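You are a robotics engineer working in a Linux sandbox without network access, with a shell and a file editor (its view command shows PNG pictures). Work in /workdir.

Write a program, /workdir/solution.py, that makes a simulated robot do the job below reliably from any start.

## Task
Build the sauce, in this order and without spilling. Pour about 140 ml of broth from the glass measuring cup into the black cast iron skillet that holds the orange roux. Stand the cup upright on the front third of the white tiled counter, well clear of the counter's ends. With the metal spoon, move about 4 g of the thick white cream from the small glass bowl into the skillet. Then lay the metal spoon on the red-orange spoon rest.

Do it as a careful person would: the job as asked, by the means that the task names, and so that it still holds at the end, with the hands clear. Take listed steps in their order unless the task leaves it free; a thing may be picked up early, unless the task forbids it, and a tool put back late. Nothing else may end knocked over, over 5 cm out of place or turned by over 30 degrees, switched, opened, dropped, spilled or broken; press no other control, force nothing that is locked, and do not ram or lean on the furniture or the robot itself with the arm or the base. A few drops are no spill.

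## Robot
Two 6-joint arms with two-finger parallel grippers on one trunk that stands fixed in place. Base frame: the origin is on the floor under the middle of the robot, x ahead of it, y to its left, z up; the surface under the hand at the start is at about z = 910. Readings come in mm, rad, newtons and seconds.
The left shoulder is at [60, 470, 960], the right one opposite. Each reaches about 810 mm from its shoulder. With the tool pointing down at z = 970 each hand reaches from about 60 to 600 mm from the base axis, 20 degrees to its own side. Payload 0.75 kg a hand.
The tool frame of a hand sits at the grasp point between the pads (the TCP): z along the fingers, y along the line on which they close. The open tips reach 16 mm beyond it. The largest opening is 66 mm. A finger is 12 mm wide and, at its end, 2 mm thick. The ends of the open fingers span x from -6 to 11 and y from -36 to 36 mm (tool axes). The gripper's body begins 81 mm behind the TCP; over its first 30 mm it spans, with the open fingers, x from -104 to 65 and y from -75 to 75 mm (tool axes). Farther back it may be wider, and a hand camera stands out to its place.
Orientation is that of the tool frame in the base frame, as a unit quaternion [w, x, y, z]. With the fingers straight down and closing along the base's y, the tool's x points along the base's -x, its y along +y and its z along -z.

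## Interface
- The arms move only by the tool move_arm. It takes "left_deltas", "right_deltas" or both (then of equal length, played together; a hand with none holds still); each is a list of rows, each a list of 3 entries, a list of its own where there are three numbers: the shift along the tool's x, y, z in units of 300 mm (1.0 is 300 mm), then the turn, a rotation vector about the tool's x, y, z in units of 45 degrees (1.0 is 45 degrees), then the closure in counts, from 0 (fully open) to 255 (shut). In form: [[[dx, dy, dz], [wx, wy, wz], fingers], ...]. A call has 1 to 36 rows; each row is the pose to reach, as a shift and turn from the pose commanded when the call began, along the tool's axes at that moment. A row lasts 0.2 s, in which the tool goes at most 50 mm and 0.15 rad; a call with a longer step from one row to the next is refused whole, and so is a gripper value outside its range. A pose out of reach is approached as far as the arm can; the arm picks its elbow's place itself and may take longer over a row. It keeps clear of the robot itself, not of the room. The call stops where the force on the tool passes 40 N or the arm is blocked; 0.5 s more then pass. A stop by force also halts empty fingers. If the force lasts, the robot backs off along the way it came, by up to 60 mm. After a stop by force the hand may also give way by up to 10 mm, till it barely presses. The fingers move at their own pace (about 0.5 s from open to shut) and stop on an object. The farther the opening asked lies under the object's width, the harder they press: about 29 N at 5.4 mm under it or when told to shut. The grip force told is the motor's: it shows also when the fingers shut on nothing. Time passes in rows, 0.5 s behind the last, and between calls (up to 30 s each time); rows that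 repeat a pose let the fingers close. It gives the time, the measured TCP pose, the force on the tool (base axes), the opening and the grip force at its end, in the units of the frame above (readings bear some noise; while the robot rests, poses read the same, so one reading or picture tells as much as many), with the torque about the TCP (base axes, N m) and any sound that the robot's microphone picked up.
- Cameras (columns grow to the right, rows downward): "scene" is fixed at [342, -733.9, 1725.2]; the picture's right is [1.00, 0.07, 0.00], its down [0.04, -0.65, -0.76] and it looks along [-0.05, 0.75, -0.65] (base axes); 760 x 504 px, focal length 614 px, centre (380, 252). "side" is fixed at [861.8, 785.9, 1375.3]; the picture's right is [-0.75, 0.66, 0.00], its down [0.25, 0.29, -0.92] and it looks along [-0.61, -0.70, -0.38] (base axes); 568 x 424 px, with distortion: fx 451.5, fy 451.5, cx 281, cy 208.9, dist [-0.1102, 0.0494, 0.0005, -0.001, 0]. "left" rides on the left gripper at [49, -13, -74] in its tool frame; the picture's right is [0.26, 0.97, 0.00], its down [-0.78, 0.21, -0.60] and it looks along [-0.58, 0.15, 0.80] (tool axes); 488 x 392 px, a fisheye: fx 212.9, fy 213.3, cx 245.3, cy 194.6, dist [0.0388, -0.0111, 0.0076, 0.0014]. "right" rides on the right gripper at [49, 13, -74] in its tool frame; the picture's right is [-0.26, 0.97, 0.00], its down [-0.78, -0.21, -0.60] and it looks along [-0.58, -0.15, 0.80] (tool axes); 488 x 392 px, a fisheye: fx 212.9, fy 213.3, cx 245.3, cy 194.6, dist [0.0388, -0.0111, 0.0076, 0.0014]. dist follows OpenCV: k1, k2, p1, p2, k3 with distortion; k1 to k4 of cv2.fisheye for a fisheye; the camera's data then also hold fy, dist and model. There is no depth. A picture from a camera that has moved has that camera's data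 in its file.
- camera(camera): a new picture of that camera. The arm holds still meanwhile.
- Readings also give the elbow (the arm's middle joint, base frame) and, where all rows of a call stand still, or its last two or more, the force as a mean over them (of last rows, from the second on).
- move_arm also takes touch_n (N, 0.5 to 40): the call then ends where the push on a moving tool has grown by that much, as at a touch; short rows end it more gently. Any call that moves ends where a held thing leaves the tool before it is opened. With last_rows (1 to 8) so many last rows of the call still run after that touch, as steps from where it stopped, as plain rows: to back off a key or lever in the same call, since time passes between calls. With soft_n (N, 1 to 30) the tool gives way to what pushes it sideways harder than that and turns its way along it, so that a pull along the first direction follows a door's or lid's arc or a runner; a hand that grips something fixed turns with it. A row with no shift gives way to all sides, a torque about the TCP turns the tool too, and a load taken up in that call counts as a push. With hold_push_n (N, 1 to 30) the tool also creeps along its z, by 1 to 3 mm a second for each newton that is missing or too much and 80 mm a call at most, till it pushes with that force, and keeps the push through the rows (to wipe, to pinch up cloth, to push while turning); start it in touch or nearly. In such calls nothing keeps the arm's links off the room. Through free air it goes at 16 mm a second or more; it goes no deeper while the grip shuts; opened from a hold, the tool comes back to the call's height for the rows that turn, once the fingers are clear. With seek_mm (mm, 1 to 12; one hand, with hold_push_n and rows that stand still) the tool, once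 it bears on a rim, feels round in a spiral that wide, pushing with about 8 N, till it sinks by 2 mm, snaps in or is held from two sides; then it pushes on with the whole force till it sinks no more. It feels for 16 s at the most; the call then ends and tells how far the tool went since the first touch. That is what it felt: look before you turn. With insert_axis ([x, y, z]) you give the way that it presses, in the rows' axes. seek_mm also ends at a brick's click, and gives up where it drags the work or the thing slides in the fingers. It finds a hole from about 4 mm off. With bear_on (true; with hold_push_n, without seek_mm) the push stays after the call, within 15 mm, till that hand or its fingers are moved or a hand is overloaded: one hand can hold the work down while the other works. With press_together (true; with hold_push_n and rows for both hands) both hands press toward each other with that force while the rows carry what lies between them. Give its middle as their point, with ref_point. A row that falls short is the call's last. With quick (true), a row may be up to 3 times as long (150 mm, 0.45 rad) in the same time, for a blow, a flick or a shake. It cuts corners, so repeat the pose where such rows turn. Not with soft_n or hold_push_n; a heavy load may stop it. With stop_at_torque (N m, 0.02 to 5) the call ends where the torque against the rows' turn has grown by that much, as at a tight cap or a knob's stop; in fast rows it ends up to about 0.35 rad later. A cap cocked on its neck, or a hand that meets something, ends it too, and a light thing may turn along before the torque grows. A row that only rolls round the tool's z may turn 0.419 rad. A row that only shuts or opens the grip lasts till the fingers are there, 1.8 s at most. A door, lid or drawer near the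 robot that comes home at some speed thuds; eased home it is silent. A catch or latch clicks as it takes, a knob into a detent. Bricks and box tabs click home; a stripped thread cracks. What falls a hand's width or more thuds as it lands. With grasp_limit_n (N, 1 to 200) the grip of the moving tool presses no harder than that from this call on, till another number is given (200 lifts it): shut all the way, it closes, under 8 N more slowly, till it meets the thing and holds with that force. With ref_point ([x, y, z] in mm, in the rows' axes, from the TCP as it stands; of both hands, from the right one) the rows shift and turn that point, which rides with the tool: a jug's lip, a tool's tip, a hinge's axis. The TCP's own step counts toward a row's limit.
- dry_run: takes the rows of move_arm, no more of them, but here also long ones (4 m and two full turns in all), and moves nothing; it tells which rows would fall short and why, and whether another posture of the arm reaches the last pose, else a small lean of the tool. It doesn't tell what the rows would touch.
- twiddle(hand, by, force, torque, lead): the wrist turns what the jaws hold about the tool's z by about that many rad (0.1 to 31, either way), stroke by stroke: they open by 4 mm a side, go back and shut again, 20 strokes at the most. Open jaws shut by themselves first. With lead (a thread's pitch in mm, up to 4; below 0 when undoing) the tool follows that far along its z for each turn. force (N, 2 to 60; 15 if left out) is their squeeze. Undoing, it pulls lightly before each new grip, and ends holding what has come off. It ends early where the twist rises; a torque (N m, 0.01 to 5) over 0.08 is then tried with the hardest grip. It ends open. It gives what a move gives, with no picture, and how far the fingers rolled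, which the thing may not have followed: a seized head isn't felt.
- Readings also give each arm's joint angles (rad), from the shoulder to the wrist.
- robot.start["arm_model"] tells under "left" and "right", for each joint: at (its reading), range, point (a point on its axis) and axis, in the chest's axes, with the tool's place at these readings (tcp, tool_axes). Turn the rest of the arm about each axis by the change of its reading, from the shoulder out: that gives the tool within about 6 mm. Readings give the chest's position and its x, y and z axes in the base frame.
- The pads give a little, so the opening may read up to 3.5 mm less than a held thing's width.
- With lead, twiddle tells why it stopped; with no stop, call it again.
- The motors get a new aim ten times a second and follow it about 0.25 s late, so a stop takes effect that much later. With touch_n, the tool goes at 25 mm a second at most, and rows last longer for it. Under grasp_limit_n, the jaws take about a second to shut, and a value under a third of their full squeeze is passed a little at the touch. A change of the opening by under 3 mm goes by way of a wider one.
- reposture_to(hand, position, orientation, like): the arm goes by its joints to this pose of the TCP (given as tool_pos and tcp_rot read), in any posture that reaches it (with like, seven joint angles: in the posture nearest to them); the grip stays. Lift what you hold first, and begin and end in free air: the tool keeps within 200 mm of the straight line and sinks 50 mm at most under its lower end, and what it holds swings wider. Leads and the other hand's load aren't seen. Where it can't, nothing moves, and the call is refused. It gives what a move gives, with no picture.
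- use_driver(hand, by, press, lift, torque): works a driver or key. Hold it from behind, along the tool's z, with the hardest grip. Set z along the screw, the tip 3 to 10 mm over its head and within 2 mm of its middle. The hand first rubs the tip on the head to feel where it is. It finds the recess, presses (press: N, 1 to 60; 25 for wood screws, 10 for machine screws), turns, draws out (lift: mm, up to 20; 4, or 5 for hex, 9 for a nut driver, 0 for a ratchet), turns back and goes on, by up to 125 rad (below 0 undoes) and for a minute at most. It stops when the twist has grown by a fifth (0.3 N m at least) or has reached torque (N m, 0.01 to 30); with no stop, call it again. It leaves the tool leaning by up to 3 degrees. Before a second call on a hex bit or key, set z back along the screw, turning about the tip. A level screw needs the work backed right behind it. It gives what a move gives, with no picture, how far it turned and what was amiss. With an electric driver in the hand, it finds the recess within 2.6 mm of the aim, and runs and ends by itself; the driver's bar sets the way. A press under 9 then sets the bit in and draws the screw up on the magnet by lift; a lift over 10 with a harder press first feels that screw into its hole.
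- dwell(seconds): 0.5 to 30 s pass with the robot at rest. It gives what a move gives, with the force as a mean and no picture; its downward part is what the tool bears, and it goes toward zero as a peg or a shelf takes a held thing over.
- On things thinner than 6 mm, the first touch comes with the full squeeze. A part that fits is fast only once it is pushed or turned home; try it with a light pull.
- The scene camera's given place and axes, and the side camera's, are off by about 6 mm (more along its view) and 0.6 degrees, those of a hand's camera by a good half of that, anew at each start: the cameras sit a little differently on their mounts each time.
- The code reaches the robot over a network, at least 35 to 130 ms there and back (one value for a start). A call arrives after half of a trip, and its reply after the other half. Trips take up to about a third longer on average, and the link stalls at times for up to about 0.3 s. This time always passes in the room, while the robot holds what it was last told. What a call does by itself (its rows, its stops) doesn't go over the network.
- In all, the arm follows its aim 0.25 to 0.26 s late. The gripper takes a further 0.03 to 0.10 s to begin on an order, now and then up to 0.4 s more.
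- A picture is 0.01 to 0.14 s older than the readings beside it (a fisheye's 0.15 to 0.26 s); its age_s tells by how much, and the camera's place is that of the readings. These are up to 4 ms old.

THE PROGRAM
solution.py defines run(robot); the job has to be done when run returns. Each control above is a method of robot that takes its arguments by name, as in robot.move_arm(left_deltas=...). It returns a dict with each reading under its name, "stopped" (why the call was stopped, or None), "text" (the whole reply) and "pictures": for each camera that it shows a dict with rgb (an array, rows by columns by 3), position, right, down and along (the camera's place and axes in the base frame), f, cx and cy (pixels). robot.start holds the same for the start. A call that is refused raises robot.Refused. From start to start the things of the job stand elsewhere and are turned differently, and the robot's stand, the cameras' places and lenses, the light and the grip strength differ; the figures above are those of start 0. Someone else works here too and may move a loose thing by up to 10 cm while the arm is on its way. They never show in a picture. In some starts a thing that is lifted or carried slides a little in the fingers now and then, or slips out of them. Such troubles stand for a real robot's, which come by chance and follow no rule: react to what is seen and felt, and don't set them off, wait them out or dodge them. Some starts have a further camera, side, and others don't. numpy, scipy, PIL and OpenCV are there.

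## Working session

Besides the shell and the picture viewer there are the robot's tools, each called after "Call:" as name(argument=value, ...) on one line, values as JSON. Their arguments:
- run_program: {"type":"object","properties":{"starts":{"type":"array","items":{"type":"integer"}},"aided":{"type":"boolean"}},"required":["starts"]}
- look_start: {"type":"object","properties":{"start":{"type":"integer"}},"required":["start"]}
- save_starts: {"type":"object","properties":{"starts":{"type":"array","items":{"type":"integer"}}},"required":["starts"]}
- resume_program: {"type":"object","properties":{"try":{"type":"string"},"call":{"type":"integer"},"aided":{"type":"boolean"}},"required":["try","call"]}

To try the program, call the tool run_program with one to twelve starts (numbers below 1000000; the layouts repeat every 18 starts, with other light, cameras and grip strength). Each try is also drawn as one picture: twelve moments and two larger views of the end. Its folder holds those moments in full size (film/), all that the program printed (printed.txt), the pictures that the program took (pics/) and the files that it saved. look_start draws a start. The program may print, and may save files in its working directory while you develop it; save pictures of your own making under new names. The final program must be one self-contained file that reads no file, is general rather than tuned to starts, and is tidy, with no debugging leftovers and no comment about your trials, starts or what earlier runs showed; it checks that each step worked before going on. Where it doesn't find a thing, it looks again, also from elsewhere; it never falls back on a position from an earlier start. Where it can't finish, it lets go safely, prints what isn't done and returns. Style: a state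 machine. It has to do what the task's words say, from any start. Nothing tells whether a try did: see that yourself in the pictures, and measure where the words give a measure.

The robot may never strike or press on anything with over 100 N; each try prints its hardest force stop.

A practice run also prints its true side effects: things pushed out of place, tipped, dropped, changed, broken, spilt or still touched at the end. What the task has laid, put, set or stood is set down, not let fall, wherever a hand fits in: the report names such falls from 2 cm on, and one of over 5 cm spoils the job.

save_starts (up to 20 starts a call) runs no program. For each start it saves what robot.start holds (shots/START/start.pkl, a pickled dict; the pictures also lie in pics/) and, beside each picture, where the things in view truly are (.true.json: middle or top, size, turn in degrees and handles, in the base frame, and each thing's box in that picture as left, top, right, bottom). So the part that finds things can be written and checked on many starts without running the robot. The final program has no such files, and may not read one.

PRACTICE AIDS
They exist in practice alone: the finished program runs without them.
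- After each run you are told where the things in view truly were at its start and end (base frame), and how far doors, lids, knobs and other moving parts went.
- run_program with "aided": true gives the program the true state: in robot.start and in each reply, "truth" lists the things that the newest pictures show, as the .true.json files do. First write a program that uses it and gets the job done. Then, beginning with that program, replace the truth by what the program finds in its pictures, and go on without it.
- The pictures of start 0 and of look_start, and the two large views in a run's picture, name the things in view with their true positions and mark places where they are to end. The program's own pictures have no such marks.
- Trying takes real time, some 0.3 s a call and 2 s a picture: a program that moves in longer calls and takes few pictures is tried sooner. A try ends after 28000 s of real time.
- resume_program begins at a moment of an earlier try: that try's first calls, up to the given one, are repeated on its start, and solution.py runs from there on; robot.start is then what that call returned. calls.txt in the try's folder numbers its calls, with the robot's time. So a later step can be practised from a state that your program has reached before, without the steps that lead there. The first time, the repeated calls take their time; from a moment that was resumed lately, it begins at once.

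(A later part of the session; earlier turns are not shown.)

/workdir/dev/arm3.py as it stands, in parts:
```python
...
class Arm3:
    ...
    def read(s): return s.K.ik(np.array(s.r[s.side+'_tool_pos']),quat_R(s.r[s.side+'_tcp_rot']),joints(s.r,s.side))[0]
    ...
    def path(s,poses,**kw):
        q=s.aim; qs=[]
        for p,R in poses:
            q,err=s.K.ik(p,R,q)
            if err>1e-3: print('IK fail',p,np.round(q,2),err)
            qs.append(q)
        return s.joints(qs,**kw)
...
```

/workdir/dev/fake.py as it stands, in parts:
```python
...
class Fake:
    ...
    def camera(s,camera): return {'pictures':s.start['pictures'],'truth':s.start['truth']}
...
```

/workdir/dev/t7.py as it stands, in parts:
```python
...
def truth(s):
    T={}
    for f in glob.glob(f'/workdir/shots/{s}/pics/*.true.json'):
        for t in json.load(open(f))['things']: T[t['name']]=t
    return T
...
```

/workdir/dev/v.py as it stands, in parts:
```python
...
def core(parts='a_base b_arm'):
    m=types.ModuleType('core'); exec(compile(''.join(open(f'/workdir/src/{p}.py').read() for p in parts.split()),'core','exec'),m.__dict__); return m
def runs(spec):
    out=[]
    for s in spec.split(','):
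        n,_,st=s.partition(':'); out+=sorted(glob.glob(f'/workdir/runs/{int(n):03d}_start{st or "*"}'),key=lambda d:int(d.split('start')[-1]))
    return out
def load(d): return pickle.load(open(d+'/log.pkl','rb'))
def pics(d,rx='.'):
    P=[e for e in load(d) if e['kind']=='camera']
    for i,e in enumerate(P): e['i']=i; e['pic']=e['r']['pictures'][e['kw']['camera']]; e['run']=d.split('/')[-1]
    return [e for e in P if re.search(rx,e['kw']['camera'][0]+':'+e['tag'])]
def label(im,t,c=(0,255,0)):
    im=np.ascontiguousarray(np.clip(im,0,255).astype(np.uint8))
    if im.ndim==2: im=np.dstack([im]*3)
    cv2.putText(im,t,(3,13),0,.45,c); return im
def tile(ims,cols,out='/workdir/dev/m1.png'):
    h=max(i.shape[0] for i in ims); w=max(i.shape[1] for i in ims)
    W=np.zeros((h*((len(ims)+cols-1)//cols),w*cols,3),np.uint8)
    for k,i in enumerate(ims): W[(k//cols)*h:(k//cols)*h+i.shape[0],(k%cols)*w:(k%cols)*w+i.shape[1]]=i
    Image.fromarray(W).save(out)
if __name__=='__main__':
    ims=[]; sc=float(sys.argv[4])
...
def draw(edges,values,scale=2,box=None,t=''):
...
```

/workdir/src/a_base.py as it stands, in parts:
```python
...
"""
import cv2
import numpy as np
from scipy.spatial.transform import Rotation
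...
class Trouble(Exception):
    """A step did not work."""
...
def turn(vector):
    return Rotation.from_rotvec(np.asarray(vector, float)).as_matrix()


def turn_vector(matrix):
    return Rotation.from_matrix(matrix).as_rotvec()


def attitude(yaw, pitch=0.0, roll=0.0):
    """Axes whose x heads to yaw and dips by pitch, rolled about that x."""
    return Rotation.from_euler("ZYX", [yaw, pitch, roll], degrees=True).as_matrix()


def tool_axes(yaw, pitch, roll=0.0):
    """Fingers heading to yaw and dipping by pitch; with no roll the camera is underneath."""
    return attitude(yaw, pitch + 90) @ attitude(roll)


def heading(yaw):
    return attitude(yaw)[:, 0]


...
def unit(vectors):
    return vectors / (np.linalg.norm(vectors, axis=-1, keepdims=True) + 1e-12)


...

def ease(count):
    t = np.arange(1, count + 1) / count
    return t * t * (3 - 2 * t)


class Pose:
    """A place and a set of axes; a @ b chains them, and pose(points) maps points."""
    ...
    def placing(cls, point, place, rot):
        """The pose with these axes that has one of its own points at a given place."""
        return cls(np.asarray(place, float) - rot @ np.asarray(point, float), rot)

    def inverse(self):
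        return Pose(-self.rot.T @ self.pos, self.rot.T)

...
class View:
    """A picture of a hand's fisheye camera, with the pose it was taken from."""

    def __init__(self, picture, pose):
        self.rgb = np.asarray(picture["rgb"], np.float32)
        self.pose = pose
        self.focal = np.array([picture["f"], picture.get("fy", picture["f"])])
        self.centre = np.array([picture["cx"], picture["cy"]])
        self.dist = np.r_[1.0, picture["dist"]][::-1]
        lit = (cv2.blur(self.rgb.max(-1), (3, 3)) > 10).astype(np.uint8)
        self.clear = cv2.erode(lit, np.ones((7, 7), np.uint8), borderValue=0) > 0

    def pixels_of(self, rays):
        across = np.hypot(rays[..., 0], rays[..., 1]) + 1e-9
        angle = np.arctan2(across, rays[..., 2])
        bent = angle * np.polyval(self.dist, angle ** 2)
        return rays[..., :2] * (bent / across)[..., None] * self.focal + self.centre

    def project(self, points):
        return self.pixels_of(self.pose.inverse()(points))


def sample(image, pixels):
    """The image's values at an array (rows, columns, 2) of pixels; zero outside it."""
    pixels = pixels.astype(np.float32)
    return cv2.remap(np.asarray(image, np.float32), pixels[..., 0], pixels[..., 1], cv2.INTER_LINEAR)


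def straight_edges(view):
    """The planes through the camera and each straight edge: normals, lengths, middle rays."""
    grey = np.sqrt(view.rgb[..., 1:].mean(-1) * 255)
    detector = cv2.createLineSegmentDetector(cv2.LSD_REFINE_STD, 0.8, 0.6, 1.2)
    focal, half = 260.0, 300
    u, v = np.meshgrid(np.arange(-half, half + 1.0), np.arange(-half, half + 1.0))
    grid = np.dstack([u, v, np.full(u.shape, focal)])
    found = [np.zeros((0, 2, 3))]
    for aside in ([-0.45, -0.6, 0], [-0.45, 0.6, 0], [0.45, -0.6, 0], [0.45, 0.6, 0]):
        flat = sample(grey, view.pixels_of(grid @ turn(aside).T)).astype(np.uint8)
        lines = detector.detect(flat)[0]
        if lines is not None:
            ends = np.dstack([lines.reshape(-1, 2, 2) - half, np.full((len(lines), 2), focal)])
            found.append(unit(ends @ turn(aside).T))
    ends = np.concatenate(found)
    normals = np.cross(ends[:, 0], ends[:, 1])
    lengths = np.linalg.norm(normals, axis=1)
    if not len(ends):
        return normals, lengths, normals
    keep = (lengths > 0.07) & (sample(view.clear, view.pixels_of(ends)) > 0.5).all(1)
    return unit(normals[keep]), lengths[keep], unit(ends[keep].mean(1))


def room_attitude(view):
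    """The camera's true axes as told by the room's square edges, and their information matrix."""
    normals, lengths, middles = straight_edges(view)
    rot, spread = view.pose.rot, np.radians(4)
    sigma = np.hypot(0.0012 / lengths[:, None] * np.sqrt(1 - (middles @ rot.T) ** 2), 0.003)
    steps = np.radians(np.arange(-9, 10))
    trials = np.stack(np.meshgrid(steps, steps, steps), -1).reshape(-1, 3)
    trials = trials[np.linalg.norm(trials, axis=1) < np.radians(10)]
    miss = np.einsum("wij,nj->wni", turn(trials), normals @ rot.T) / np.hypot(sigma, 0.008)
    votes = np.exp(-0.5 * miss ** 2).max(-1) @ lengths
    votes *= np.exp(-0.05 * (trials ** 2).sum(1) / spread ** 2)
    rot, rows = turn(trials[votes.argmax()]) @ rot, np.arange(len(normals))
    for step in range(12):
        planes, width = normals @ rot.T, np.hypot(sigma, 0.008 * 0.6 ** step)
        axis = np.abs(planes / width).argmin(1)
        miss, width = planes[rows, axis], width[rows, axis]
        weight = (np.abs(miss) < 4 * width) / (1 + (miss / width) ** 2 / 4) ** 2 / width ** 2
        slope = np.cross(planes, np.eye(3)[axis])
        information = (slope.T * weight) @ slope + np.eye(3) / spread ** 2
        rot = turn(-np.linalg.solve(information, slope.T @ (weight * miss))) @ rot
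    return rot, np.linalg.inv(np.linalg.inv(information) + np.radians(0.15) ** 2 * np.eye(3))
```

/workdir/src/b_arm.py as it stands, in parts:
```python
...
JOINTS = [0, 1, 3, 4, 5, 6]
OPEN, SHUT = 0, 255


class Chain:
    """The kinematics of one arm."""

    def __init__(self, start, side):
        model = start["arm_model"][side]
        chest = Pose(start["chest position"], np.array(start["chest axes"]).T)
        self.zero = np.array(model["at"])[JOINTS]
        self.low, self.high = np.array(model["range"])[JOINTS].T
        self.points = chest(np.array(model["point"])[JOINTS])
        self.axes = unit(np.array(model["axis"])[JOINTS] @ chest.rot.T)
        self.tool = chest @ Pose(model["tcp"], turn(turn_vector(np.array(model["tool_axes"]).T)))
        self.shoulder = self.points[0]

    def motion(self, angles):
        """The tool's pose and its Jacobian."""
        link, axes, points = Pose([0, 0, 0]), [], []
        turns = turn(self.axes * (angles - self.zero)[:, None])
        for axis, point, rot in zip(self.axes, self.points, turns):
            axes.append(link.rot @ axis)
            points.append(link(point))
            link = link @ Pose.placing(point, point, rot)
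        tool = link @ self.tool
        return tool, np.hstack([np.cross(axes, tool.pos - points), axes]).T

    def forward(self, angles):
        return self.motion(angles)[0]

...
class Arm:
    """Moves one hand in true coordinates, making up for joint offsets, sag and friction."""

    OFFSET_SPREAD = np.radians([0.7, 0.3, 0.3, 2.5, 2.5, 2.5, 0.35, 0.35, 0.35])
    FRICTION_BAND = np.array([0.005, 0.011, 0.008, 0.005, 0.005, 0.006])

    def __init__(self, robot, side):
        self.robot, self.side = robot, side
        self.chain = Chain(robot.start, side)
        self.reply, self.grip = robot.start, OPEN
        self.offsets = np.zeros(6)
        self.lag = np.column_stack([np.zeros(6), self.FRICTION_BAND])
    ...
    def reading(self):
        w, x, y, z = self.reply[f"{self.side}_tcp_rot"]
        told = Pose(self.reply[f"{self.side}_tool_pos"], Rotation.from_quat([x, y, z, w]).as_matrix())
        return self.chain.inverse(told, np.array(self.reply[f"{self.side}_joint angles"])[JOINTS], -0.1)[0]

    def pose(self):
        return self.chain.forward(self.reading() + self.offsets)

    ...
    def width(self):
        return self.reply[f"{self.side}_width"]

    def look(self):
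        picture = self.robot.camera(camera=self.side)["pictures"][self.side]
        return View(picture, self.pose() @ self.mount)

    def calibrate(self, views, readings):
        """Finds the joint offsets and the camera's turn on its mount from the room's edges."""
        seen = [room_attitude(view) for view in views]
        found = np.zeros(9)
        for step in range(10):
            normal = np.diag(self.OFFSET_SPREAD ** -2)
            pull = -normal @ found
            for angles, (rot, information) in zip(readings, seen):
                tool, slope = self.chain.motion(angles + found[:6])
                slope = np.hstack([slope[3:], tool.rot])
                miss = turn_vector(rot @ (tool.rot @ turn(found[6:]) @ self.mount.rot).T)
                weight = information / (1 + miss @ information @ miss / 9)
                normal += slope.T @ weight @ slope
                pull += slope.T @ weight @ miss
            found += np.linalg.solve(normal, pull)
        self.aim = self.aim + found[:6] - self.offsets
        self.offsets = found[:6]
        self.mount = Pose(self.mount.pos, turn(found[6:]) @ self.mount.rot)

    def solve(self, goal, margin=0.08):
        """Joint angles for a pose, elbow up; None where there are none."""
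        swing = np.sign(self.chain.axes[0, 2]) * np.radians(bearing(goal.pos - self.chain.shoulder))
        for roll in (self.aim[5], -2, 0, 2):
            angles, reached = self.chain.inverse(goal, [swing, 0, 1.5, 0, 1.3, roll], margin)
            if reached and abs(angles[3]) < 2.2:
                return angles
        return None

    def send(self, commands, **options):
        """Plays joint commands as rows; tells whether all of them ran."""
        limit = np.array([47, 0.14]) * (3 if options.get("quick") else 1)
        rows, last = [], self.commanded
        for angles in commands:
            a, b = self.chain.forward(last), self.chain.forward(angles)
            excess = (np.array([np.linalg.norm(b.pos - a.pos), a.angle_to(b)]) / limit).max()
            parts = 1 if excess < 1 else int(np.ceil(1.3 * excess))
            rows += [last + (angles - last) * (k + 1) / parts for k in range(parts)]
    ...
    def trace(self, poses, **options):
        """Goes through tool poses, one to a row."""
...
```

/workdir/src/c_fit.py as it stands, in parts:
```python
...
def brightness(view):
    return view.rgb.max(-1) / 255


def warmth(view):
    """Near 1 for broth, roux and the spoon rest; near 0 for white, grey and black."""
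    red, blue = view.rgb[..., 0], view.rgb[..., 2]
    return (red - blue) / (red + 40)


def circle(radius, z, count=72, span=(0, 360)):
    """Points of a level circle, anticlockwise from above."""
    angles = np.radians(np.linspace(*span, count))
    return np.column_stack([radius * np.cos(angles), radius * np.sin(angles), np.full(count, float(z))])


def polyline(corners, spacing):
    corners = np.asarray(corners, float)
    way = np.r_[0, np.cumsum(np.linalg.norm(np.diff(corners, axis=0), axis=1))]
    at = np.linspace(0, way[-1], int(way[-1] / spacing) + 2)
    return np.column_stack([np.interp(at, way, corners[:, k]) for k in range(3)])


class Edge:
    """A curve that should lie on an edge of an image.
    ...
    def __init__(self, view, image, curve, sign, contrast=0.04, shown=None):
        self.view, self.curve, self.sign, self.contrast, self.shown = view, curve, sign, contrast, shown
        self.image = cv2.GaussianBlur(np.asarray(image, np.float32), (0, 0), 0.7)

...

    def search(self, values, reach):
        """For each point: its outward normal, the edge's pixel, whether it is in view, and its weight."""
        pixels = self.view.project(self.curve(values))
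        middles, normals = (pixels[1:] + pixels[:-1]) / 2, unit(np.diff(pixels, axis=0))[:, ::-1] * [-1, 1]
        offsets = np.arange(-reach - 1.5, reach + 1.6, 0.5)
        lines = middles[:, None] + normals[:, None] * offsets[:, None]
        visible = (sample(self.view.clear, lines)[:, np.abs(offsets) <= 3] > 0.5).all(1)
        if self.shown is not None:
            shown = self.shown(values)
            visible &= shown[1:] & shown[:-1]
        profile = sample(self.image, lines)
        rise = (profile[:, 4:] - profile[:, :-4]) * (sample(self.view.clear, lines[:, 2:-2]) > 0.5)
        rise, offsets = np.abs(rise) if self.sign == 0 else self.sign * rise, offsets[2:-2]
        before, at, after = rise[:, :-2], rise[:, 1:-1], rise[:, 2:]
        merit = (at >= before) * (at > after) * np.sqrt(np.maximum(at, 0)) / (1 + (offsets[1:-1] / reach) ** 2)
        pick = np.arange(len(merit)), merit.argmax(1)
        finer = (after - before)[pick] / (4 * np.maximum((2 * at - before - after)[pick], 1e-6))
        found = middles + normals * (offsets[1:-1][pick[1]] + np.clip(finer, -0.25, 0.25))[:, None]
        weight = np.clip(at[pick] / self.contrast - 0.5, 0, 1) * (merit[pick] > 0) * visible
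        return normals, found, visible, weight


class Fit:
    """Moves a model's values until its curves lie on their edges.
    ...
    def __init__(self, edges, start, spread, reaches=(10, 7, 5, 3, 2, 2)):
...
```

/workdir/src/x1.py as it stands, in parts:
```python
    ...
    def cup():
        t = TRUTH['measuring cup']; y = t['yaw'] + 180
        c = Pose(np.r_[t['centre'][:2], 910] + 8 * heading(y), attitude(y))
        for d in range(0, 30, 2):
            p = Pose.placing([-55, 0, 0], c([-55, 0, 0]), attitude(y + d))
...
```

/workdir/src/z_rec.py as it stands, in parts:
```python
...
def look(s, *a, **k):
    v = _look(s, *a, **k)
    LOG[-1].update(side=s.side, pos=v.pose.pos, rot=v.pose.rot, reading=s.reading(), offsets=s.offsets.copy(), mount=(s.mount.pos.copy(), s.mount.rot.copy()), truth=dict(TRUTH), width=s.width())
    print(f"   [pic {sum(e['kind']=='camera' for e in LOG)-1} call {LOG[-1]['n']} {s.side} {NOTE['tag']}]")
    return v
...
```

```bash
cd /workdir; python - <<'E'
s=open('src/b_arm.py').read()
a=s.index("    def look(self):"); b=s.index("    def solve(self")
s=s[:a]+'''    def look(self):
        picture = self.robot.camera(camera=self.side)["pictures"][self.side]
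        view = View(picture, self.reading())
        self.place(view)
        return view

    def place(self, view):
        """Gives a view its pose, and hides the fingers in it."""
        view.tool = self.chain.forward(view.angles + self.offsets)
        view.pose = view.tool @ self.mount
        view.clear = view.lit & ~self.finger_mask(view)

    def finger_mask(self, view):
        mask = np.zeros(view.lit.shape, np.uint8)
        for side in (1, -1):
            outline = (FINGER - [0, (66 - self.width()) / 2, 0]) * [1, side, 1]
            pixels = view.project(view.tool(polyline(outline, 4)))
            cv2.fillPoly(mask, [np.round(pixels).astype(np.int32)], 1)
        mask[BODY_ROW:] = 1
        return cv2.dilate(mask, np.ones((7, 7), np.uint8)) > 0

    def calibrate(self, views):
        """Finds the camera's place from the open fingers, and the joint offsets from the room's edges."""
        self.mount = fit_mount(views, self.mount)
        for view in views:
            self.place(view)
        seen = [room_attitude(view) for view in views]
        found = np.zeros(9)
        for _ in range(10):
            normal = np.diag(self.OFFSET_SPREAD ** -2)
            pull = -normal @ found
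            for view, (rot, information) in zip(views, seen):
                tool, slope = self.chain.motion(view.angles + found[:6])
                slope = np.hstack([slope[3:], tool.rot])
                miss = turn_vector(rot @ (tool.rot @ turn(found[6:]) @ self.mount.rot).T)
                weight = information / (1 + miss @ information @ miss / 9)
                normal += slope.T @ weight @ slope
                pull += slope.T @ weight @ miss
            found += np.linalg.solve(normal, pull)
        self.aim = self.aim + found[:6] - self.offsets
        self.offsets = found[:6]
        self.mount = Pose.placing(self.mount.inverse()(FINGERTIP), FINGERTIP, turn(found[6:]) @ self.mount.rot)
        for view in views:
            self.place(view)

'''+s[b:]
s=s.replace("0.35, 0.35, 0.35])","0.2, 0.2, 0.2])").replace("[0.7, 0.3, 0.3, 2.5, 2.5, 2.5,","[1.0, 0.4, 0.4, 3.0, 3.0, 3.0,")
s=s.replace('''OPEN, SHUT = 0, 255
''','''OPEN, SHUT = 0, 255
FINGERTIP = np.array([5.3, 0.0, 16.0])
FINGER_END = np.array([[15.6, 44.2, -10], [10.4, 32.9, 16], [0.3, 32.8, 16], [-8.4, 35.0, -10]])
FINGER = np.vstack([[[-20, 110, -75], [22, 100, -70], [24, 68, -32], [17.5, 48, -19]], FINGER_END,
                    [[-28, 39, -68], [-20, 110, -75]]])
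BODY_ROW = 330


def fit_mount(views, mount):
    """The camera's pose on the hand, from the ends of the open fingers against the brightest background."""
    view = copy.copy(views[0])
    view.pose, view.clear = mount, view.lit
    image = np.max([brightness(each) for each in views], 0)

    def moved(values):
        return mount @ Pose(values[:3], turn(values[3:]))

    def finger(side):
        outline = polyline(FINGER_END * [1, side, 1], 2.5)[::side]
        return Edge(view, image, lambda values: (mount @ moved(values).inverse())(outline), 1, 0.1)

    edges = [finger(1), finger(-1)]
    trials = grid(range(-6, 7, 2), range(-6, 7, 2), range(-15, 16, 3), [0], [0], [0])
    start = max(trials, key=lambda values: sum(edge.strength(values, 2.0) for edge in edges))
    fit = Fit(edges, start, [3, 3, 6, 0.005, 0.005, 0.005], (5, 3, 2, 2))
    if min(fit.support) < 0.5:
        raise Trouble("the fingers do not show against the counter")
    return moved(fit.values)
''')
open('src/b_arm.py','w').write(s)
s=open('src/a_base.py').read()
s=s.replace('import cv2\n','import copy\n\nimport cv2\n')
s=s.replace('''    def __init__(self, picture, pose):
        self.rgb = np.asarray(picture["rgb"], np.float32)
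        self.pose = pose
''','''    def __init__(self, picture, angles):
        self.rgb = np.asarray(picture["rgb"], np.float32)
        self.angles, self.tool, self.pose = angles, None, None
''').replace("with the pose it was taken from","with the joint angles and poses it was taken at")
s=s.replace("self.clear = cv2.erode(lit,","self.clear = self.lit = cv2.erode(lit,")
s=s.replace('''def ease(count):''','''def grid(*ranges):
    return np.stack(np.meshgrid(*ranges), -1).reshape(-1, len(ranges)).astype(float)


def ease(count):''')
s=s.replace('''    steps = np.radians(np.arange(-9, 10))
    trials = np.stack(np.meshgrid(steps, steps, steps), -1).reshape(-1, 3)
    trials = trials[np.linalg.norm(trials, axis=1) < np.radians(10)]''','''    trials = np.radians(grid(*[range(-12, 13)] * 3))
    trials = trials[np.linalg.norm(trials, axis=1) < np.radians(12)]''')
open('src/a_base.py','w').write(s)
s=open('src/c_fit.py').read()
s=s.replace('''    def search(self, values, reach):
        """For each point: its outward normal, the edge's pixel, whether it is in view, and its weight."""
        pixels = self.view.project(self.curve(values))
        middles, normals = (pixels[1:] + pixels[:-1]) / 2, unit(np.diff(pixels, axis=0))[:, ::-1] * [-1, 1]
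        offsets = np.arange(-reach - 1.5, reach + 1.6, 0.5)
        lines = middles[:, None] + normals[:, None] * offsets[:, None]
''','''    def across(self, values, offsets):
        """The curve's pixels, its outward normals, and pixels at these offsets along them."""
        pixels = self.view.project(self.curve(values))
        middles, normals = (pixels[1:] + pixels[:-1]) / 2, unit(np.diff(pixels, axis=0))[:, ::-1] * [-1, 1]
        return middles, normals, middles[:, None] + normals[:, None] * np.asarray(offsets)[:, None]

    def strength(self, values, gap):
        lines = self.across(values, [-gap, gap])[2]
        rise = np.diff(sample(self.image, lines))[:, 0] * (sample(self.view.clear, lines) > 0.5).all(1)
        return float(np.mean(np.abs(rise) if self.sign == 0 else self.sign * rise))

    def search(self, values, reach):
        """For each point: its outward normal, the edge's pixel, whether it is in view, and its weight."""
        offsets = np.arange(-reach - 1.5, reach + 1.6, 0.5)
        middles, normals, lines = self.across(values, offsets)
''')
open('src/c_fit.py','w').write(s)
s=open('src/z_rec.py').read()
s=s.replace("LOG[-1].update(side=s.side, pos=v.pose.pos","LOG[-1].update(side=s.side, pos=v.pose.pos")
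open('src/z_rec.py','w').write(s)
E
cat >> dev/v.py <<'E'
class _R: pass
def views(C,d,rx='.'):
    """calibrated views of a logged run"""
    import os
    L=load(d); P=pics(d); s=int(d.split('start')[-1])
    r=_R(); r.start=pickle.load(open(d+'/start.pkl','rb')) if os.path.exists(d+'/start.pkl') else pickle.load(open(f'/workdir/shots/{s}/start.pkl','rb'))
    arms={h:C.Arm(r,h) for h in('left','right')}; out=[]
    def mk(e):
        a=arms[e['side']]; a.reply={e['side']+'_width':e['width']}; v=C.View(e['pic'],e['reading']); a.place(v); v.e=e; v.name=f"{s}/{e['i']} {e['tag']}"; v.arm=a; v.truth=e['truth']; return v
    f=d+'/cal.pkl'
    if os.path.exists(f):
        for h,(o,p,R) in pickle.load(open(f,'rb')).items(): arms[h].offsets=o; arms[h].mount=C.Pose(p,R)
    else:
        for h,a in arms.items():
            S=[mk(e) for e in P if e['side']==h and e['tag'].lower()=='survey']
            if S: a.calibrate(S)
        pickle.dump({h:(a.offsets,a.mount.pos,a.mount.rot) for h,a in arms.items()},open(f,'wb'))
    return [mk(e) for e in P if re.search(rx,e['side'][0]+':'+e['tag'])]
E
python - <<'E'
import sys; sys.path.insert(0,'/workdir/dev')
from v import *
import time
C=core('a_base c_fit b_arm'); ims=[]
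for d in runs('23'):
    t=time.time(); V=views(C,d); print(d,round(time.time()-t,1))
    for a in (V[0].arm,V[5].arm): print(np.degrees(a.offsets),a.mount.pos)
    res=[]
    for v in V:
        R,I=C.room_attitude(v); w=np.degrees(C.turn_vector(R@v.pose.rot.T)); res.append(f"{v.e['i']}:{np.linalg.norm(w):.1f}({np.degrees(np.sqrt(np.trace(np.linalg.inv(I)))):.1f})")
    print(' '.join(res))
    for i in (0,12,20,23):
        im=V[i].rgb.copy(); im[~V[i].clear,2]+=90; ims.append(label(cv2.resize(im,None,fx=.7,fy=.7),V[i].name))
tile(ims[:8],4)
E
```

```text
/workdir/runs/023_start0 5.3
[-0.74 -0.22 -0.22  0.27  2.14 -2.79] [ 51.63  14.12 -80.63]
[ 1.12 -0.08 -0.08 -4.6  -3.04  0.77] [ 51.6  -12.7  -73.66]
0:0.5(0.3) 1:0.7(0.4) 2:0.9(0.3) 3:0.9(0.3) 4:0.5(0.4) 5:0.3(0.3) 6:0.1(0.3) 7:0.1(0.3) 8:0.1(0.4) 9:0.4(0.4) 10:1.0(0.5) 11:2.2(0.6) 12:6.8(0.7) 13:2.9(0.5) 14:9.4(0.5) 15:3.6(0.6) 16:7.8(0.5) 17:6.0(0.6) 18:1.0(0.4) 19:0.1(0.3) 20:8.4(0.4) 21:9.6(0.7) 22:1.3(0.6) 23:1.5(0.5) 24:1.3(0.6) 25:0.8(0.4) 26:1.0(0.4) 27:2.5(0.5) 28:0.6(0.3)
/workdir/runs/023_start2 4.1
[-0.07  0.08  0.08  0.06 -1.6   1.95] [ 46.43  10.56 -66.77]
[-0.3  -0.09 -0.09  4.98 -0.25  2.12] [ 46.21 -13.8  -73.64]
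0:0.2(0.3) 1:0.4(0.4) 2:0.2(0.3) 3:0.4(0.3) 4:0.2(0.4) 5:0.1(0.3) 6:1.2(0.3) 7:0.6(0.4) 8:1.0(0.4) 9:0.5(0.4) 10:0.8(0.5) 11:1.3(0.6) 12:8.5(0.5) 13:10.7(0.5) 14:7.0(0.5) 15:7.8(0.5) 16:3.3(0.6) 17:2.4(0.6) 18:0.2(0.4) 19:2.8(0.7) 20:4.9(0.5) 21:6.1(0.5) 22:3.0(0.5) 23:0.1(0.5) 24:7.8(0.5) 25:2.0(0.5) 26:1.2(0.4) 27:4.3(0.5) 28:0.5(0.4)
/workdir/runs/023_start8 2.8
[-0.62  0.    0.    0.7   0.88  2.6 ] [ 46.29  11.56 -69.2 ]
[-0.31 -0.29 -0.29 -1.47  0.6  -0.23] [ 47.7  -14.31 -72.51]
0:0.2(0.3) 1:1.4(0.3) 2:0.8(0.3) 3:0.5(0.3) 4:0.4(0.5) 5:0.3(0.3) 6:0.2(0.3) 7:0.1(0.3) 8:0.3(0.4) 9:0.2(0.4) 10:0.6(0.5) 11:0.6(0.6) 12:2.2(0.8) 13:10.4(0.5) 14:5.9(0.4) 15:9.6(0.4) 16:7.5(0.6) 17:9.2(0.5) 18:0.7(0.5) 19:0.2(0.5) 20:5.1(0.5) 21:6.4(0.4) 22:7.4(0.4) 23:1.1(0.4) 24:3.1(0.4) 25:0.7(0.4) 26:0.3(0.4) 27:0.6(0.6) 28:0.4(0.5)
/workdir/runs/023_start16 2.8
[-0.71 -0.25 -0.25  2.47  0.28 -1.73] [ 53.1   11.2  -72.97]
[-1.89 -0.31 -0.31  4.41 -1.57  1.51] [ 47.56 -13.11 -73.2 ]
0:1.4(0.5) 1:0.7(0.4) 2:1.2(0.3) 3:1.2(0.5) 4:0.4(0.4) 5:0.2(0.3) 6:0.2(0.3) 7:0.3(0.3) 8:0.2(0.4) 9:0.4(0.3) 10:1.3(0.4) 11:1.6(0.6) 12:2.3(0.5) 13:4.4(0.5) 14:7.6(0.4) 15:4.7(0.4) 16:6.4(0.5) 17:8.5(0.5) 18:1.0(0.4) 19:1.5(0.3) 20:7.7(0.4) 21:9.0(0.4) 22:10.5(0.3) 23:11.8(0.4) 24:1.0(0.8) 25:7.2(0.5) 26:0.6(0.4) 27:5.0(0.3) 28:0.9(0.4)
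```

View /workdir/dev/m1.png

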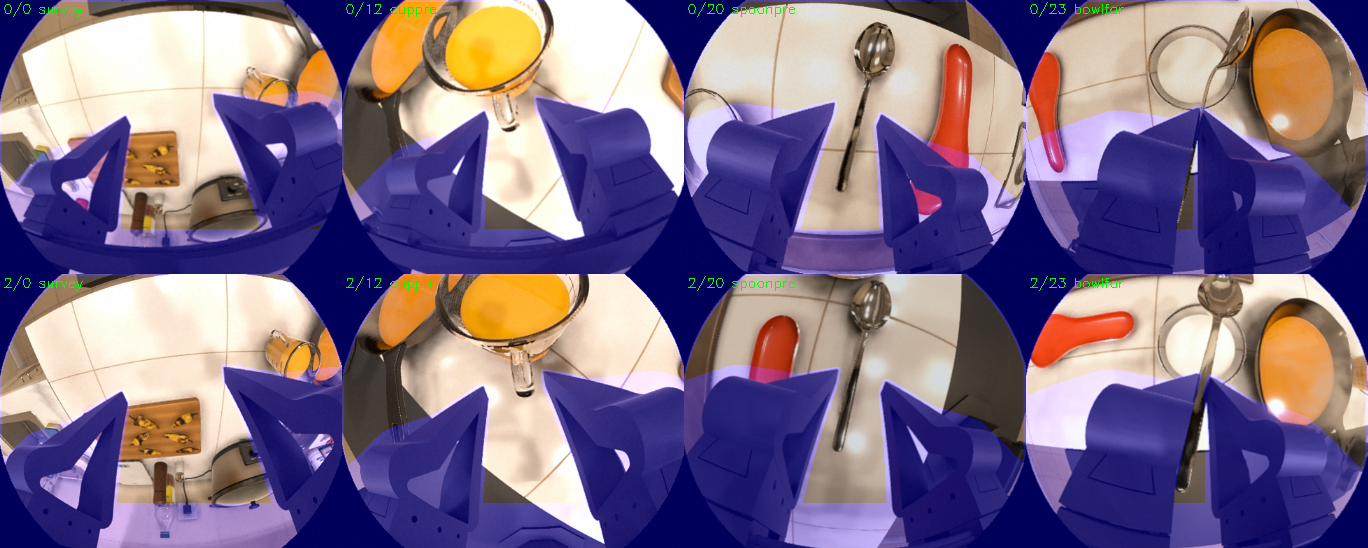

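```bash
cd /workdir; cat > dev/cal.py <<'E'
import sys; sys.path.insert(0,'/workdir/dev')
from v import *
C=core('a_base c_fit b_arm')
def joint(arm,V,mount,floor=.002,c=.0012,minlen=.1,SP=np.radians([1,.4,.4,3,3,3,.2,.2,.2]),ret=False,k=2.):
    E=[v.seg for v in V]; x=np.zeros(9)
    def state(x):
        N,Mi,J,Ln,I=[],[],[],[],[]
        for i,(v,(n,l,m)) in enumerate(zip(V,E)):
            tool,sl=arm.chain.motion(v.angles+x[:6]); R=tool.rot@C.turn(x[6:])@mount.rot; kp=l>minlen
            N.append(n[kp]@R.T); Mi.append(m[kp]@R.T); Ln.append(l[kp]); J.append(np.repeat([np.hstack([sl[3:],tool.rot])],kp.sum(),0)); I.append(np.full(kp.sum(),i))
        N,Mi,J,Ln,I=map(np.concatenate,(N,Mi,J,Ln,I))
        S=np.einsum('nki,nij->nkj',np.cross(N[:,None],np.eye(3)),J)
        return N,S,np.hypot(c/Ln[:,None]*np.sqrt(1-Mi**2),floor),Ln,I
    N,S,sig,Ln,I=state(x)
    T=np.radians(C.grid(*[np.arange(-10.5,11,1.5)]*3))
    miss=(N+np.einsum('nkj,tj->tnk',S[...,3:6],T))/np.hypot(sig,.016)
    x[3:6]=T[(np.exp(-.5*miss**2).max(-1)@Ln**1.5).argmax()]
    for it in range(25):
        N,S,sig,Ln,I=state(x); w=np.hypot(sig,.016*.8**it); ax=np.abs(N/w).argmin(1); r=np.arange(len(N)); m,w,s=N[r,ax],w[r,ax],S[r,ax]
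        W=np.exp(-.5*(m/w/k)**2)/w**2
        H=(s.T*W)@s+np.diag(SP**-2); x-=np.linalg.solve(H,s.T@(W*m)+x/SP**2)
    if ret: return x,ax,m/w,I
    return x,np.sqrt(np.diag(np.linalg.inv(H)))
if __name__=='__main__':
    ims=[]
    for d in runs('23'):
        V=views(C,d)
        for v in V: v.seg=C.straight_edges(v)
        for h,S,X in(('r',V[:5],[V[i] for i in(10,11,18)]),('l',V[5:10],[V[i] for i in(19,23,26,28)])):
            a=S[0].arm; print(d[-7:],h)
            for nm,vs,kw in(('5',S,{}),('5 long',S,dict(minlen=.2)),('all',S+X,{}),('024',S[::2],{}),('13X',S[1::2]+X,{})):
                x,sd=joint(a,vs,a.mount,**kw); print(f'   {nm:7}',np.degrees(x),np.degrees(sd[[0,3,4,5]]))
E
time python dev/cal.py
```

```text
_start0 r
   5       [-0.55 -0.17 -0.17  0.36  2.31 -2.51 -0.07 -0.08 -0.01] [0.2  0.08 0.16 0.28]
   5 long  [ 0.32 -0.05 -0.05  0.33  2.32 -1.65 -0.02 -0.29 -0.01] [0.29 0.1  0.18 0.35]
   all     [ 0.15 -0.06 -0.06  0.42  2.33 -1.82 -0.   -0.38 -0.01] [0.18 0.06 0.14 0.27]
   024     [-0.12 -0.06 -0.06  0.38  2.42 -2.09 -0.18 -0.45 -0.01] [0.48 0.11 0.17 0.53]
   13X     [ 0.04 -0.18 -0.18  0.39  2.51 -1.92  0.07 -0.33 -0.01] [0.34 0.1  0.39 0.38]
_start0 l
   5       [ 1.45 -0.03 -0.03 -4.56 -3.12  1.12 -0.05 -0.08 -0.  ] [0.24 0.08 0.12 0.31]
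   5 long  [ 1.64 -0.03 -0.03 -4.58 -3.16  1.29  0.04 -0.02 -0.01] [0.32 0.1  0.16 0.38]
   all     [ 1.2  -0.21 -0.21 -4.83 -2.73  0.73  0.22 -0.03 -0.  ] [0.15 0.05 0.09 0.25]
   024     [ 1.46 -0.14 -0.14 -4.69 -2.95  1.06  0.05 -0.03 -0.  ] [0.42 0.1  0.17 0.47]
   13X     [ 0.57 -0.04 -0.04 -4.86 -2.88  0.12  0.11 -0.03 -0.  ] [0.27 0.06 0.16 0.33]
_start2 r
   5       [-0.    0.07  0.07  0.17 -1.35  2.01 -0.11 -0.18  0.01] [0.2  0.07 0.14 0.28]
   5 long  [-0.11  0.08  0.08  0.38 -1.4   1.95 -0.13 -0.25  0.01] [0.28 0.1  0.18 0.33]
   all     [-0.21  0.03  0.03  0.17 -1.53  1.79  0.06 -0.04  0.01] [0.17 0.06 0.12 0.26]
   024     [ 0.01  0.1   0.1   0.05 -1.45  2.04 -0.08 -0.11  0.01] [0.48 0.09 0.16 0.52]
   13X     [ 0.17  0.24  0.24  0.21 -2.    2.08 -0.01 -0.13  0.01] [0.32 0.11 0.32 0.37]
_start2 l
   5       [-1.5  -0.31 -0.31  5.44 -0.22  1.03 -0.16  0.47 -0.  ] [0.24 0.07 0.15 0.3 ]
   5 long  [-1.15 -0.35 -0.35  5.12  0.04  1.31  0.18  0.09 -0.01] [0.29 0.12 0.2  0.34]
   all     [-0.98 -0.27 -0.27  5.37 -0.31  1.49 -0.19  0.35 -0.01] [0.16 0.06 0.06 0.25]
   024     [-0.13 -0.19 -0.19  5.13 -0.21  2.35 -0.19  0.1  -0.01] [0.47 0.1  0.19 0.5 ]
   13X     [-0.29 -0.24 -0.24  5.51 -0.35  2.08  0.06  0.25 -0.01] [0.33 0.08 0.07 0.37]
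_start8 r
   5       [-1.04 -0.16 -0.16  0.5   0.98  2.12 -0.01  0.1   0.01] [0.22 0.07 0.16 0.29]
   5 long  [-0.15 -0.01 -0.01  0.4   1.13  2.96  0.08 -0.15  0.01] [0.32 0.09 0.18 0.37]
   all     [-0.39 -0.22 -0.22  0.4   1.2   2.68 -0.05  0.01  0.01] [0.19 0.06 0.14 0.27]
   024     [-0.51 -0.08 -0.08  0.35  1.21  2.59 -0.21 -0.28  0.01] [0.51 0.11 0.18 0.56]
   13X     [ 0.31 -0.24 -0.24  0.51  1.23  3.33 -0.3   0.04  0.02] [0.35 0.12 0.37 0.39]
_start8 l
   5       [ 0.3  -0.19 -0.19 -1.44  0.64  0.41  0.03  0.   -0.  ] [0.25 0.06 0.13 0.32]
   5 long  [ 0.52 -0.15 -0.15 -1.38  0.58  0.63  0.04  0.01 -0.  ] [0.34 0.09 0.18 0.4 ]
   all     [ 0.31 -0.21 -0.21 -1.49  0.72  0.39  0.07 -0.04 -0.  ] [0.17 0.05 0.09 0.26]
   024     [ 0.6  -0.36 -0.36 -1.66  0.94  0.63  0.1  -0.04 -0.  ] [0.48 0.08 0.19 0.53]
   13X     [ 0.12 -0.08 -0.08 -1.39  0.55  0.18  0.11 -0.11 -0.  ] [0.33 0.07 0.11 0.37]
start16 r
   5       [-2.26 -0.5  -0.5   2.64  1.11 -3.19  0.    0.44 -0.01] [0.16 0.06 0.16 0.25]
   5 long  [-0.42 -0.09 -0.09  2.92  0.79 -1.25  0.16  0.32 -0.01] [0.48 0.08 0.22 0.52]
   all     [-0.4  -0.09 -0.09  2.94  0.46 -1.21  0.32  0.47 -0.01] [0.18 0.05 0.12 0.27]
   024     [-0.87 -0.28 -0.28  2.81  0.86 -1.76  0.21  0.46 -0.01] [0.48 0.07 0.18 0.54]
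   13X     [ 0.25 -0.18 -0.18  3.29  0.39 -0.44  0.29  0.05 -0.  ] [0.46 0.15 0.32 0.46]
start16 l
   5       [-1.43 -0.29 -0.29  4.32 -1.65  1.93  0.14 -0.04 -0.01] [0.23 0.06 0.11 0.3 ]
   5 long  [-1.11 -0.29 -0.29  4.22 -1.83  2.18  0.06  0.   -0.01] [0.31 0.07 0.14 0.36]
   all     [-1.62 -0.24 -0.24  4.12 -1.66  1.63  0.23 -0.05 -0.01] [0.18 0.04 0.08 0.26]
   024     [-0.42 -0.15 -0.15  4.27 -1.78  2.93 -0.   -0.16 -0.01] [0.43 0.07 0.14 0.47]
   13X     [-1.68 -0.21 -0.21  4.   -1.57  1.51  0.36  0.1  -0.01] [0.36 0.06 0.11 0.39]
real	0m35.660s
user	0m34.131s
sys	0m2.716s
```

```bash
cd /workdir; cat > dev/des.py <<'E'
import sys; sys.path.insert(0,'/workdir/dev')
from v import *
C=core('a_base c_fit b_arm')
class R: start=pickle.load(open('/workdir/shots/7/start.pkl','rb'))
a=C.Arm(R,'right'); SP=np.radians([1,.4,.4,3,3,3,.2,.2,.2])
def ev(P):
    H=np.diag(SP**-2); last=None; ims=[]
    for p,y,d,r in P:
        q=a.solve(C.Pose(p,C.tool_axes(y,d,r)))
        if q is None: print('unreachable',p,y,d,r); continue
        t,s=a.chain.motion(q); s=np.hstack([s[3:],t.rot]); H=H+s.T@s/np.radians(.25)**2; print('  ',p,y,d,r,q)
        v=C.View(R.start['pictures']['right'],q); a.place(v)
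        G=C.grid(np.arange(200,540,4),np.arange(-550,200,4),[910]).reshape(-1,85,3)
        ray=G-v.pose.pos; c=(-ray[...,2]/np.linalg.norm(ray,axis=-1))**3
        ims.append(C.sample(v.clear,v.project(G))*c*255)
    print(np.degrees(np.sqrt(np.diag(np.linalg.inv(H)))))
    return [label(i,'') for i in ims+[np.max(ims,0)]]
A=ev([((330, -400, 1150), 10, 88, 0), ((330, -150, 1150), 35, 95, 60), ((260, -230, 1120), -10, 65, 0), ((330, -120, 1130), 100, 70, 150), ((340, -300, 1150), 20, 90, -100)])
B=ev([((370, -420, 1150), 10, 86, 0), ((350, -260, 1150), -20, 45, -50), ((350, -140, 1150), 30, 84, 20), ((350, -130, 1150), 100, 48, 120), ((400, -290, 1150), 30, 42, 160),((360,-330,1150),20,90,100)])
tile(A+[A[0]*0]+B,7)
E
python dev/des.py
```

```text
   (330, -400, 1150) 10 88 0 [ 0.26 -0.25  1.53 -0.    1.82  0.08]
   (330, -150, 1150) 35 95 60 [0.86 0.38 0.74 0.03 2.11 1.31]
   (260, -230, 1120) -10 65 0 [ 1.14 -0.25  1.71 -0.42  1.57  1.29]
   (330, -120, 1130) 100 70 150 [0.79 0.16 1.17 0.28 1.6  1.7 ]
   (340, -300, 1150) 20 90 -100 [ 0.55 -0.06  1.34 -0.    1.86 -1.55]
[0.42 0.34 0.34 0.13 0.38 0.46 0.11 0.11 0.2 ]
   (370, -420, 1150) 10 86 0 [ 0.16 -0.16  1.45  0.    1.78 -0.02]
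   (350, -260, 1150) -20 45 -50 [ 1.02 -0.18  1.67 -0.77  1.49  0.5 ]
   (350, -140, 1150) 30 84 20 [ 0.87  0.29  0.87 -0.04  1.88  0.68]
   (350, -130, 1150) 100 48 120 [0.59 0.07 1.36 0.67 1.41 0.93]
   (400, -290, 1150) 30 42 160 [ 0.46 -0.4   1.89  0.06  0.81  2.71]
   (360, -330, 1150) 20 90 100 [ 0.44 -0.05  1.33  0.    1.86  1.83]
[0.23 0.31 0.31 0.15 0.25 0.3  0.12 0.11 0.2 ]
```

View /workdir/dev/m1.png

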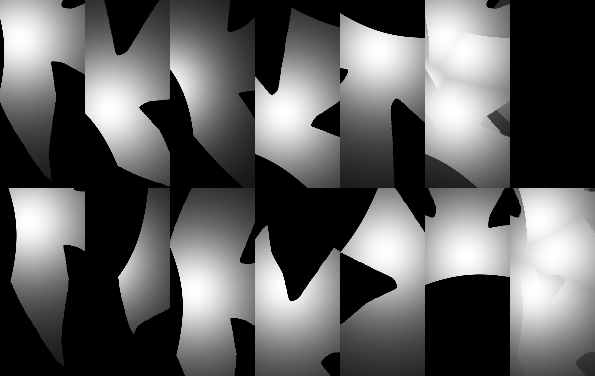

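```bash
cd /workdir; python - <<'E'
s=open('src/a_base.py').read()
a=s.index("def room_attitude"); s=s[:a]
s=s.replace("keep = (lengths > 0.07)","keep = (lengths > 0.18)")
open('src/a_base.py','w').write(s)
s=open('src/b_arm.py').read()
a=s.index("        seen = [room_attitude"); b=s.index("        self.aim = self.aim + found")
s=s[:a]+'''        found = fit_offsets(self.chain, self.mount, views)
'''+s[b:]
s=s.replace('''    OFFSET_SPREAD = np.radians([1.0, 0.4, 0.4, 3.0, 3.0, 3.0, 0.2, 0.2, 0.2])
''','')
s=s.replace('''class Chain:''','''def fit_offsets(chain, mount, views):
    """Six joint offsets and a turn of the camera that make the room's straight edges square."""
    spread = np.radians([0.8, 0.4, 0.4, 3.0, 3.0, 3.0, 0.2, 0.2, 0.2])
    edges = [straight_edges(view) for view in views]
    lengths = np.concatenate([length for _, length, _ in edges])
    if len(lengths) < 30:
        raise Trouble("too few straight edges are in view")

    def state(offsets):
        parts = []
        for view, (normals, _, middles) in zip(views, edges):
            tool, slope = chain.motion(view.angles + offsets[:6])
            rot = tool.rot @ turn(offsets[6:]) @ mount.rot
            planes = normals @ rot.T
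            parts.append((planes, np.cross(planes[:, None], np.eye(3)) @ np.hstack([slope[3:], tool.rot]),
                          middles @ rot.T))
        planes, slopes, middles = (np.concatenate(part) for part in zip(*parts))
        return planes, slopes, np.hypot(0.0012 / lengths[:, None] * np.sqrt(1 - middles ** 2), 0.002)

    offsets, rows = np.zeros(9), np.arange(len(lengths))
    planes, slopes, sigma = state(offsets)
    trials = np.radians(grid(*[np.arange(-10.5, 11, 1.5)] * 3))
    miss = (planes + np.einsum("nkj,tj->tnk", slopes[..., 3:6], trials)) / np.hypot(sigma, 0.016)
    offsets[3:6] = trials[(np.exp(-0.5 * miss ** 2).max(-1) @ lengths ** 1.5).argmax()]
    for step in range(25):
        planes, slopes, sigma = state(offsets)
        width = np.hypot(sigma, 0.016 * 0.8 ** step)
        axis = np.abs(planes / width).argmin(1)
        miss, width, slope = planes[rows, axis], width[rows, axis], slopes[rows, axis]
        weight = np.exp(-0.125 * (miss / width) ** 2) / width ** 2
        offsets -= np.linalg.solve((slope.T * weight) @ slope + np.diag(spread ** -2),
                                   slope.T @ (weight * miss) + offsets / spread ** 2)
    return offsets


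class Chain:''')
s=s.replace("[[[-20, 110, -75], [22, 100, -70], [24, 68, -32], [17.5, 48, -19]], FINGER_END,\n                    [[-28, 39, -68], [-20, 110, -75]]]","[[[-25, 95, -70], [10, 95, -55], [24, 72, -30], [25, 60, -22], [17.5, 48, -19]], FINGER_END,\n                    [[-28, 39, -68], [-25, 95, -70]]]")
open('src/b_arm.py','w').write(s)
s=open('dev/v.py').read()
s=s.replace("e['tag'].lower()=='survey'","(e['tag'].lower()=='survey' or ('023_' in d and e['i'] in(10,11,18,19,23,26,28)))").replace("if S: a.calibrate(S)","""if S:
                fm=C.fit_mount; C.fit_mount=lambda V,m:fm([v for v in V if v.e['tag'].lower()=='survey'],m); pl=a.place
                def place(v): a.reply={h+'_width':v.e['width']}; pl(v)
                a.place=place; a.calibrate(S); C.fit_mount=fm; a.place=pl""")
open('dev/v.py','w').write(s)
E
rm runs/*/cal.pkl; cat > dev/cupm.py <<'E'
import sys; sys.path.insert(0,'/workdir/dev')
from v import *
C=core('a_base c_fit b_arm'); ims=[]
for d in runs('23'):
    V=views(C,d,'cup(top|far|pre)$'); t=V[0].truth['measuring cup']; c=np.r_[t['centre'][:2],910]+8*C.heading(45); print(np.degrees(V[0].arm.offsets))
    def E(v):
        P=lambda x:C.Pose(c+[x[0],x[1],0],C.attitude(45))
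        def shown(x):
            cam=P(x).inverse()(v.pose.pos); p=C.circle(x[5],x[4]); q=p+(cam-p)*((x[2]-p[:,2])/(cam[2]-p[:,2]))[:,None]; return np.hypot(q[:,0],q[:,1])<43
        return [C.Edge(v,C.brightness(v),lambda x:P(x)(C.circle(x[3],x[2],60,(30,330))),1,.08),C.Edge(v,C.warmth(v),lambda x:P(x)(C.circle(x[5],x[4])),-1,.1,shown)]
    f=C.Fit(sum([E(v) for v in V],[]),[0,0,94,49.5,66,39],[10,10,5,2,5,3],(14,10,7,5,3,2,2)); print(f.values,np.array(f.support))
    ims+=[draw(E(v),f.values,2,(90,0,350,200),v.name) for v in V]
    for v in V:
        g=C.Fit(E(v),f.values*[1,1,1,0,1,0]+[0,0,0,49.5,0,39],[10,10,5,.01,5,.01],(5,3,2,2)); print('    ',g.values,g.values[2]-g.values[4])
tile(ims,3)
E
python dev/cupm.py
```

```text
[ 0.43 -0.04 -0.04  0.38  2.24 -1.55]
[-4.91  7.7  97.55 47.6  73.92 41.32] [1.   1.   0.68 0.89 0.55 0.89]
     [-5.24  7.53 90.67 49.5  83.64 39.  ] 7.0261984950049765
     [-4.95  6.89 96.21 49.5  77.59 39.  ] 18.624354595308716
     [-4.46  7.37 96.25 49.5  76.03 39.  ] 20.21839422036541
[-0.39  0.08  0.08  0.32 -1.65  1.69]
[10.99  5.42 95.63 48.51 71.05 42.03] [0.81 1.   0.49 0.85 0.53 0.59]
     [ 9.    4.92 89.1  49.5  82.74 39.  ] 6.36386793505001
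     [ 9.68  6.36 93.65 49.5  74.07 39.  ] 19.577952067121046
     [ 9.83  7.02 92.08 49.5  72.61 39.  ] 19.464405655588877
[-0.09 -0.12 -0.12  0.39  1.21  3.02]
[ 0.22  6.19 98.8  47.85 74.99 41.44] [0.98 1.   0.54 0.95 0.63 0.7 ]
     [-0.35  5.68 92.66 49.5  85.02 39.  ] 7.638467659127386
     [-0.1   4.9  98.24 49.5  78.95 39.  ] 19.289670495114493
     [ 1.45  5.71 98.38 49.5  77.53 39.  ] 20.849424741642395
[-0.24 -0.02 -0.02  2.96  0.4  -1.05]
[ 2.17 12.   95.99 47.74 72.49 41.27] [1.   1.   0.46 0.84 0.55 0.86]
     [ 1.74 11.72 89.36 49.5  82.06 39.  ] 7.294098304907294
     [ 2.38 10.32 96.25 49.5  76.88 39.  ] 19.368233793993824
     [ 2.85 11.27 94.91 49.5  74.87 39.  ] 20.044993804429907
```

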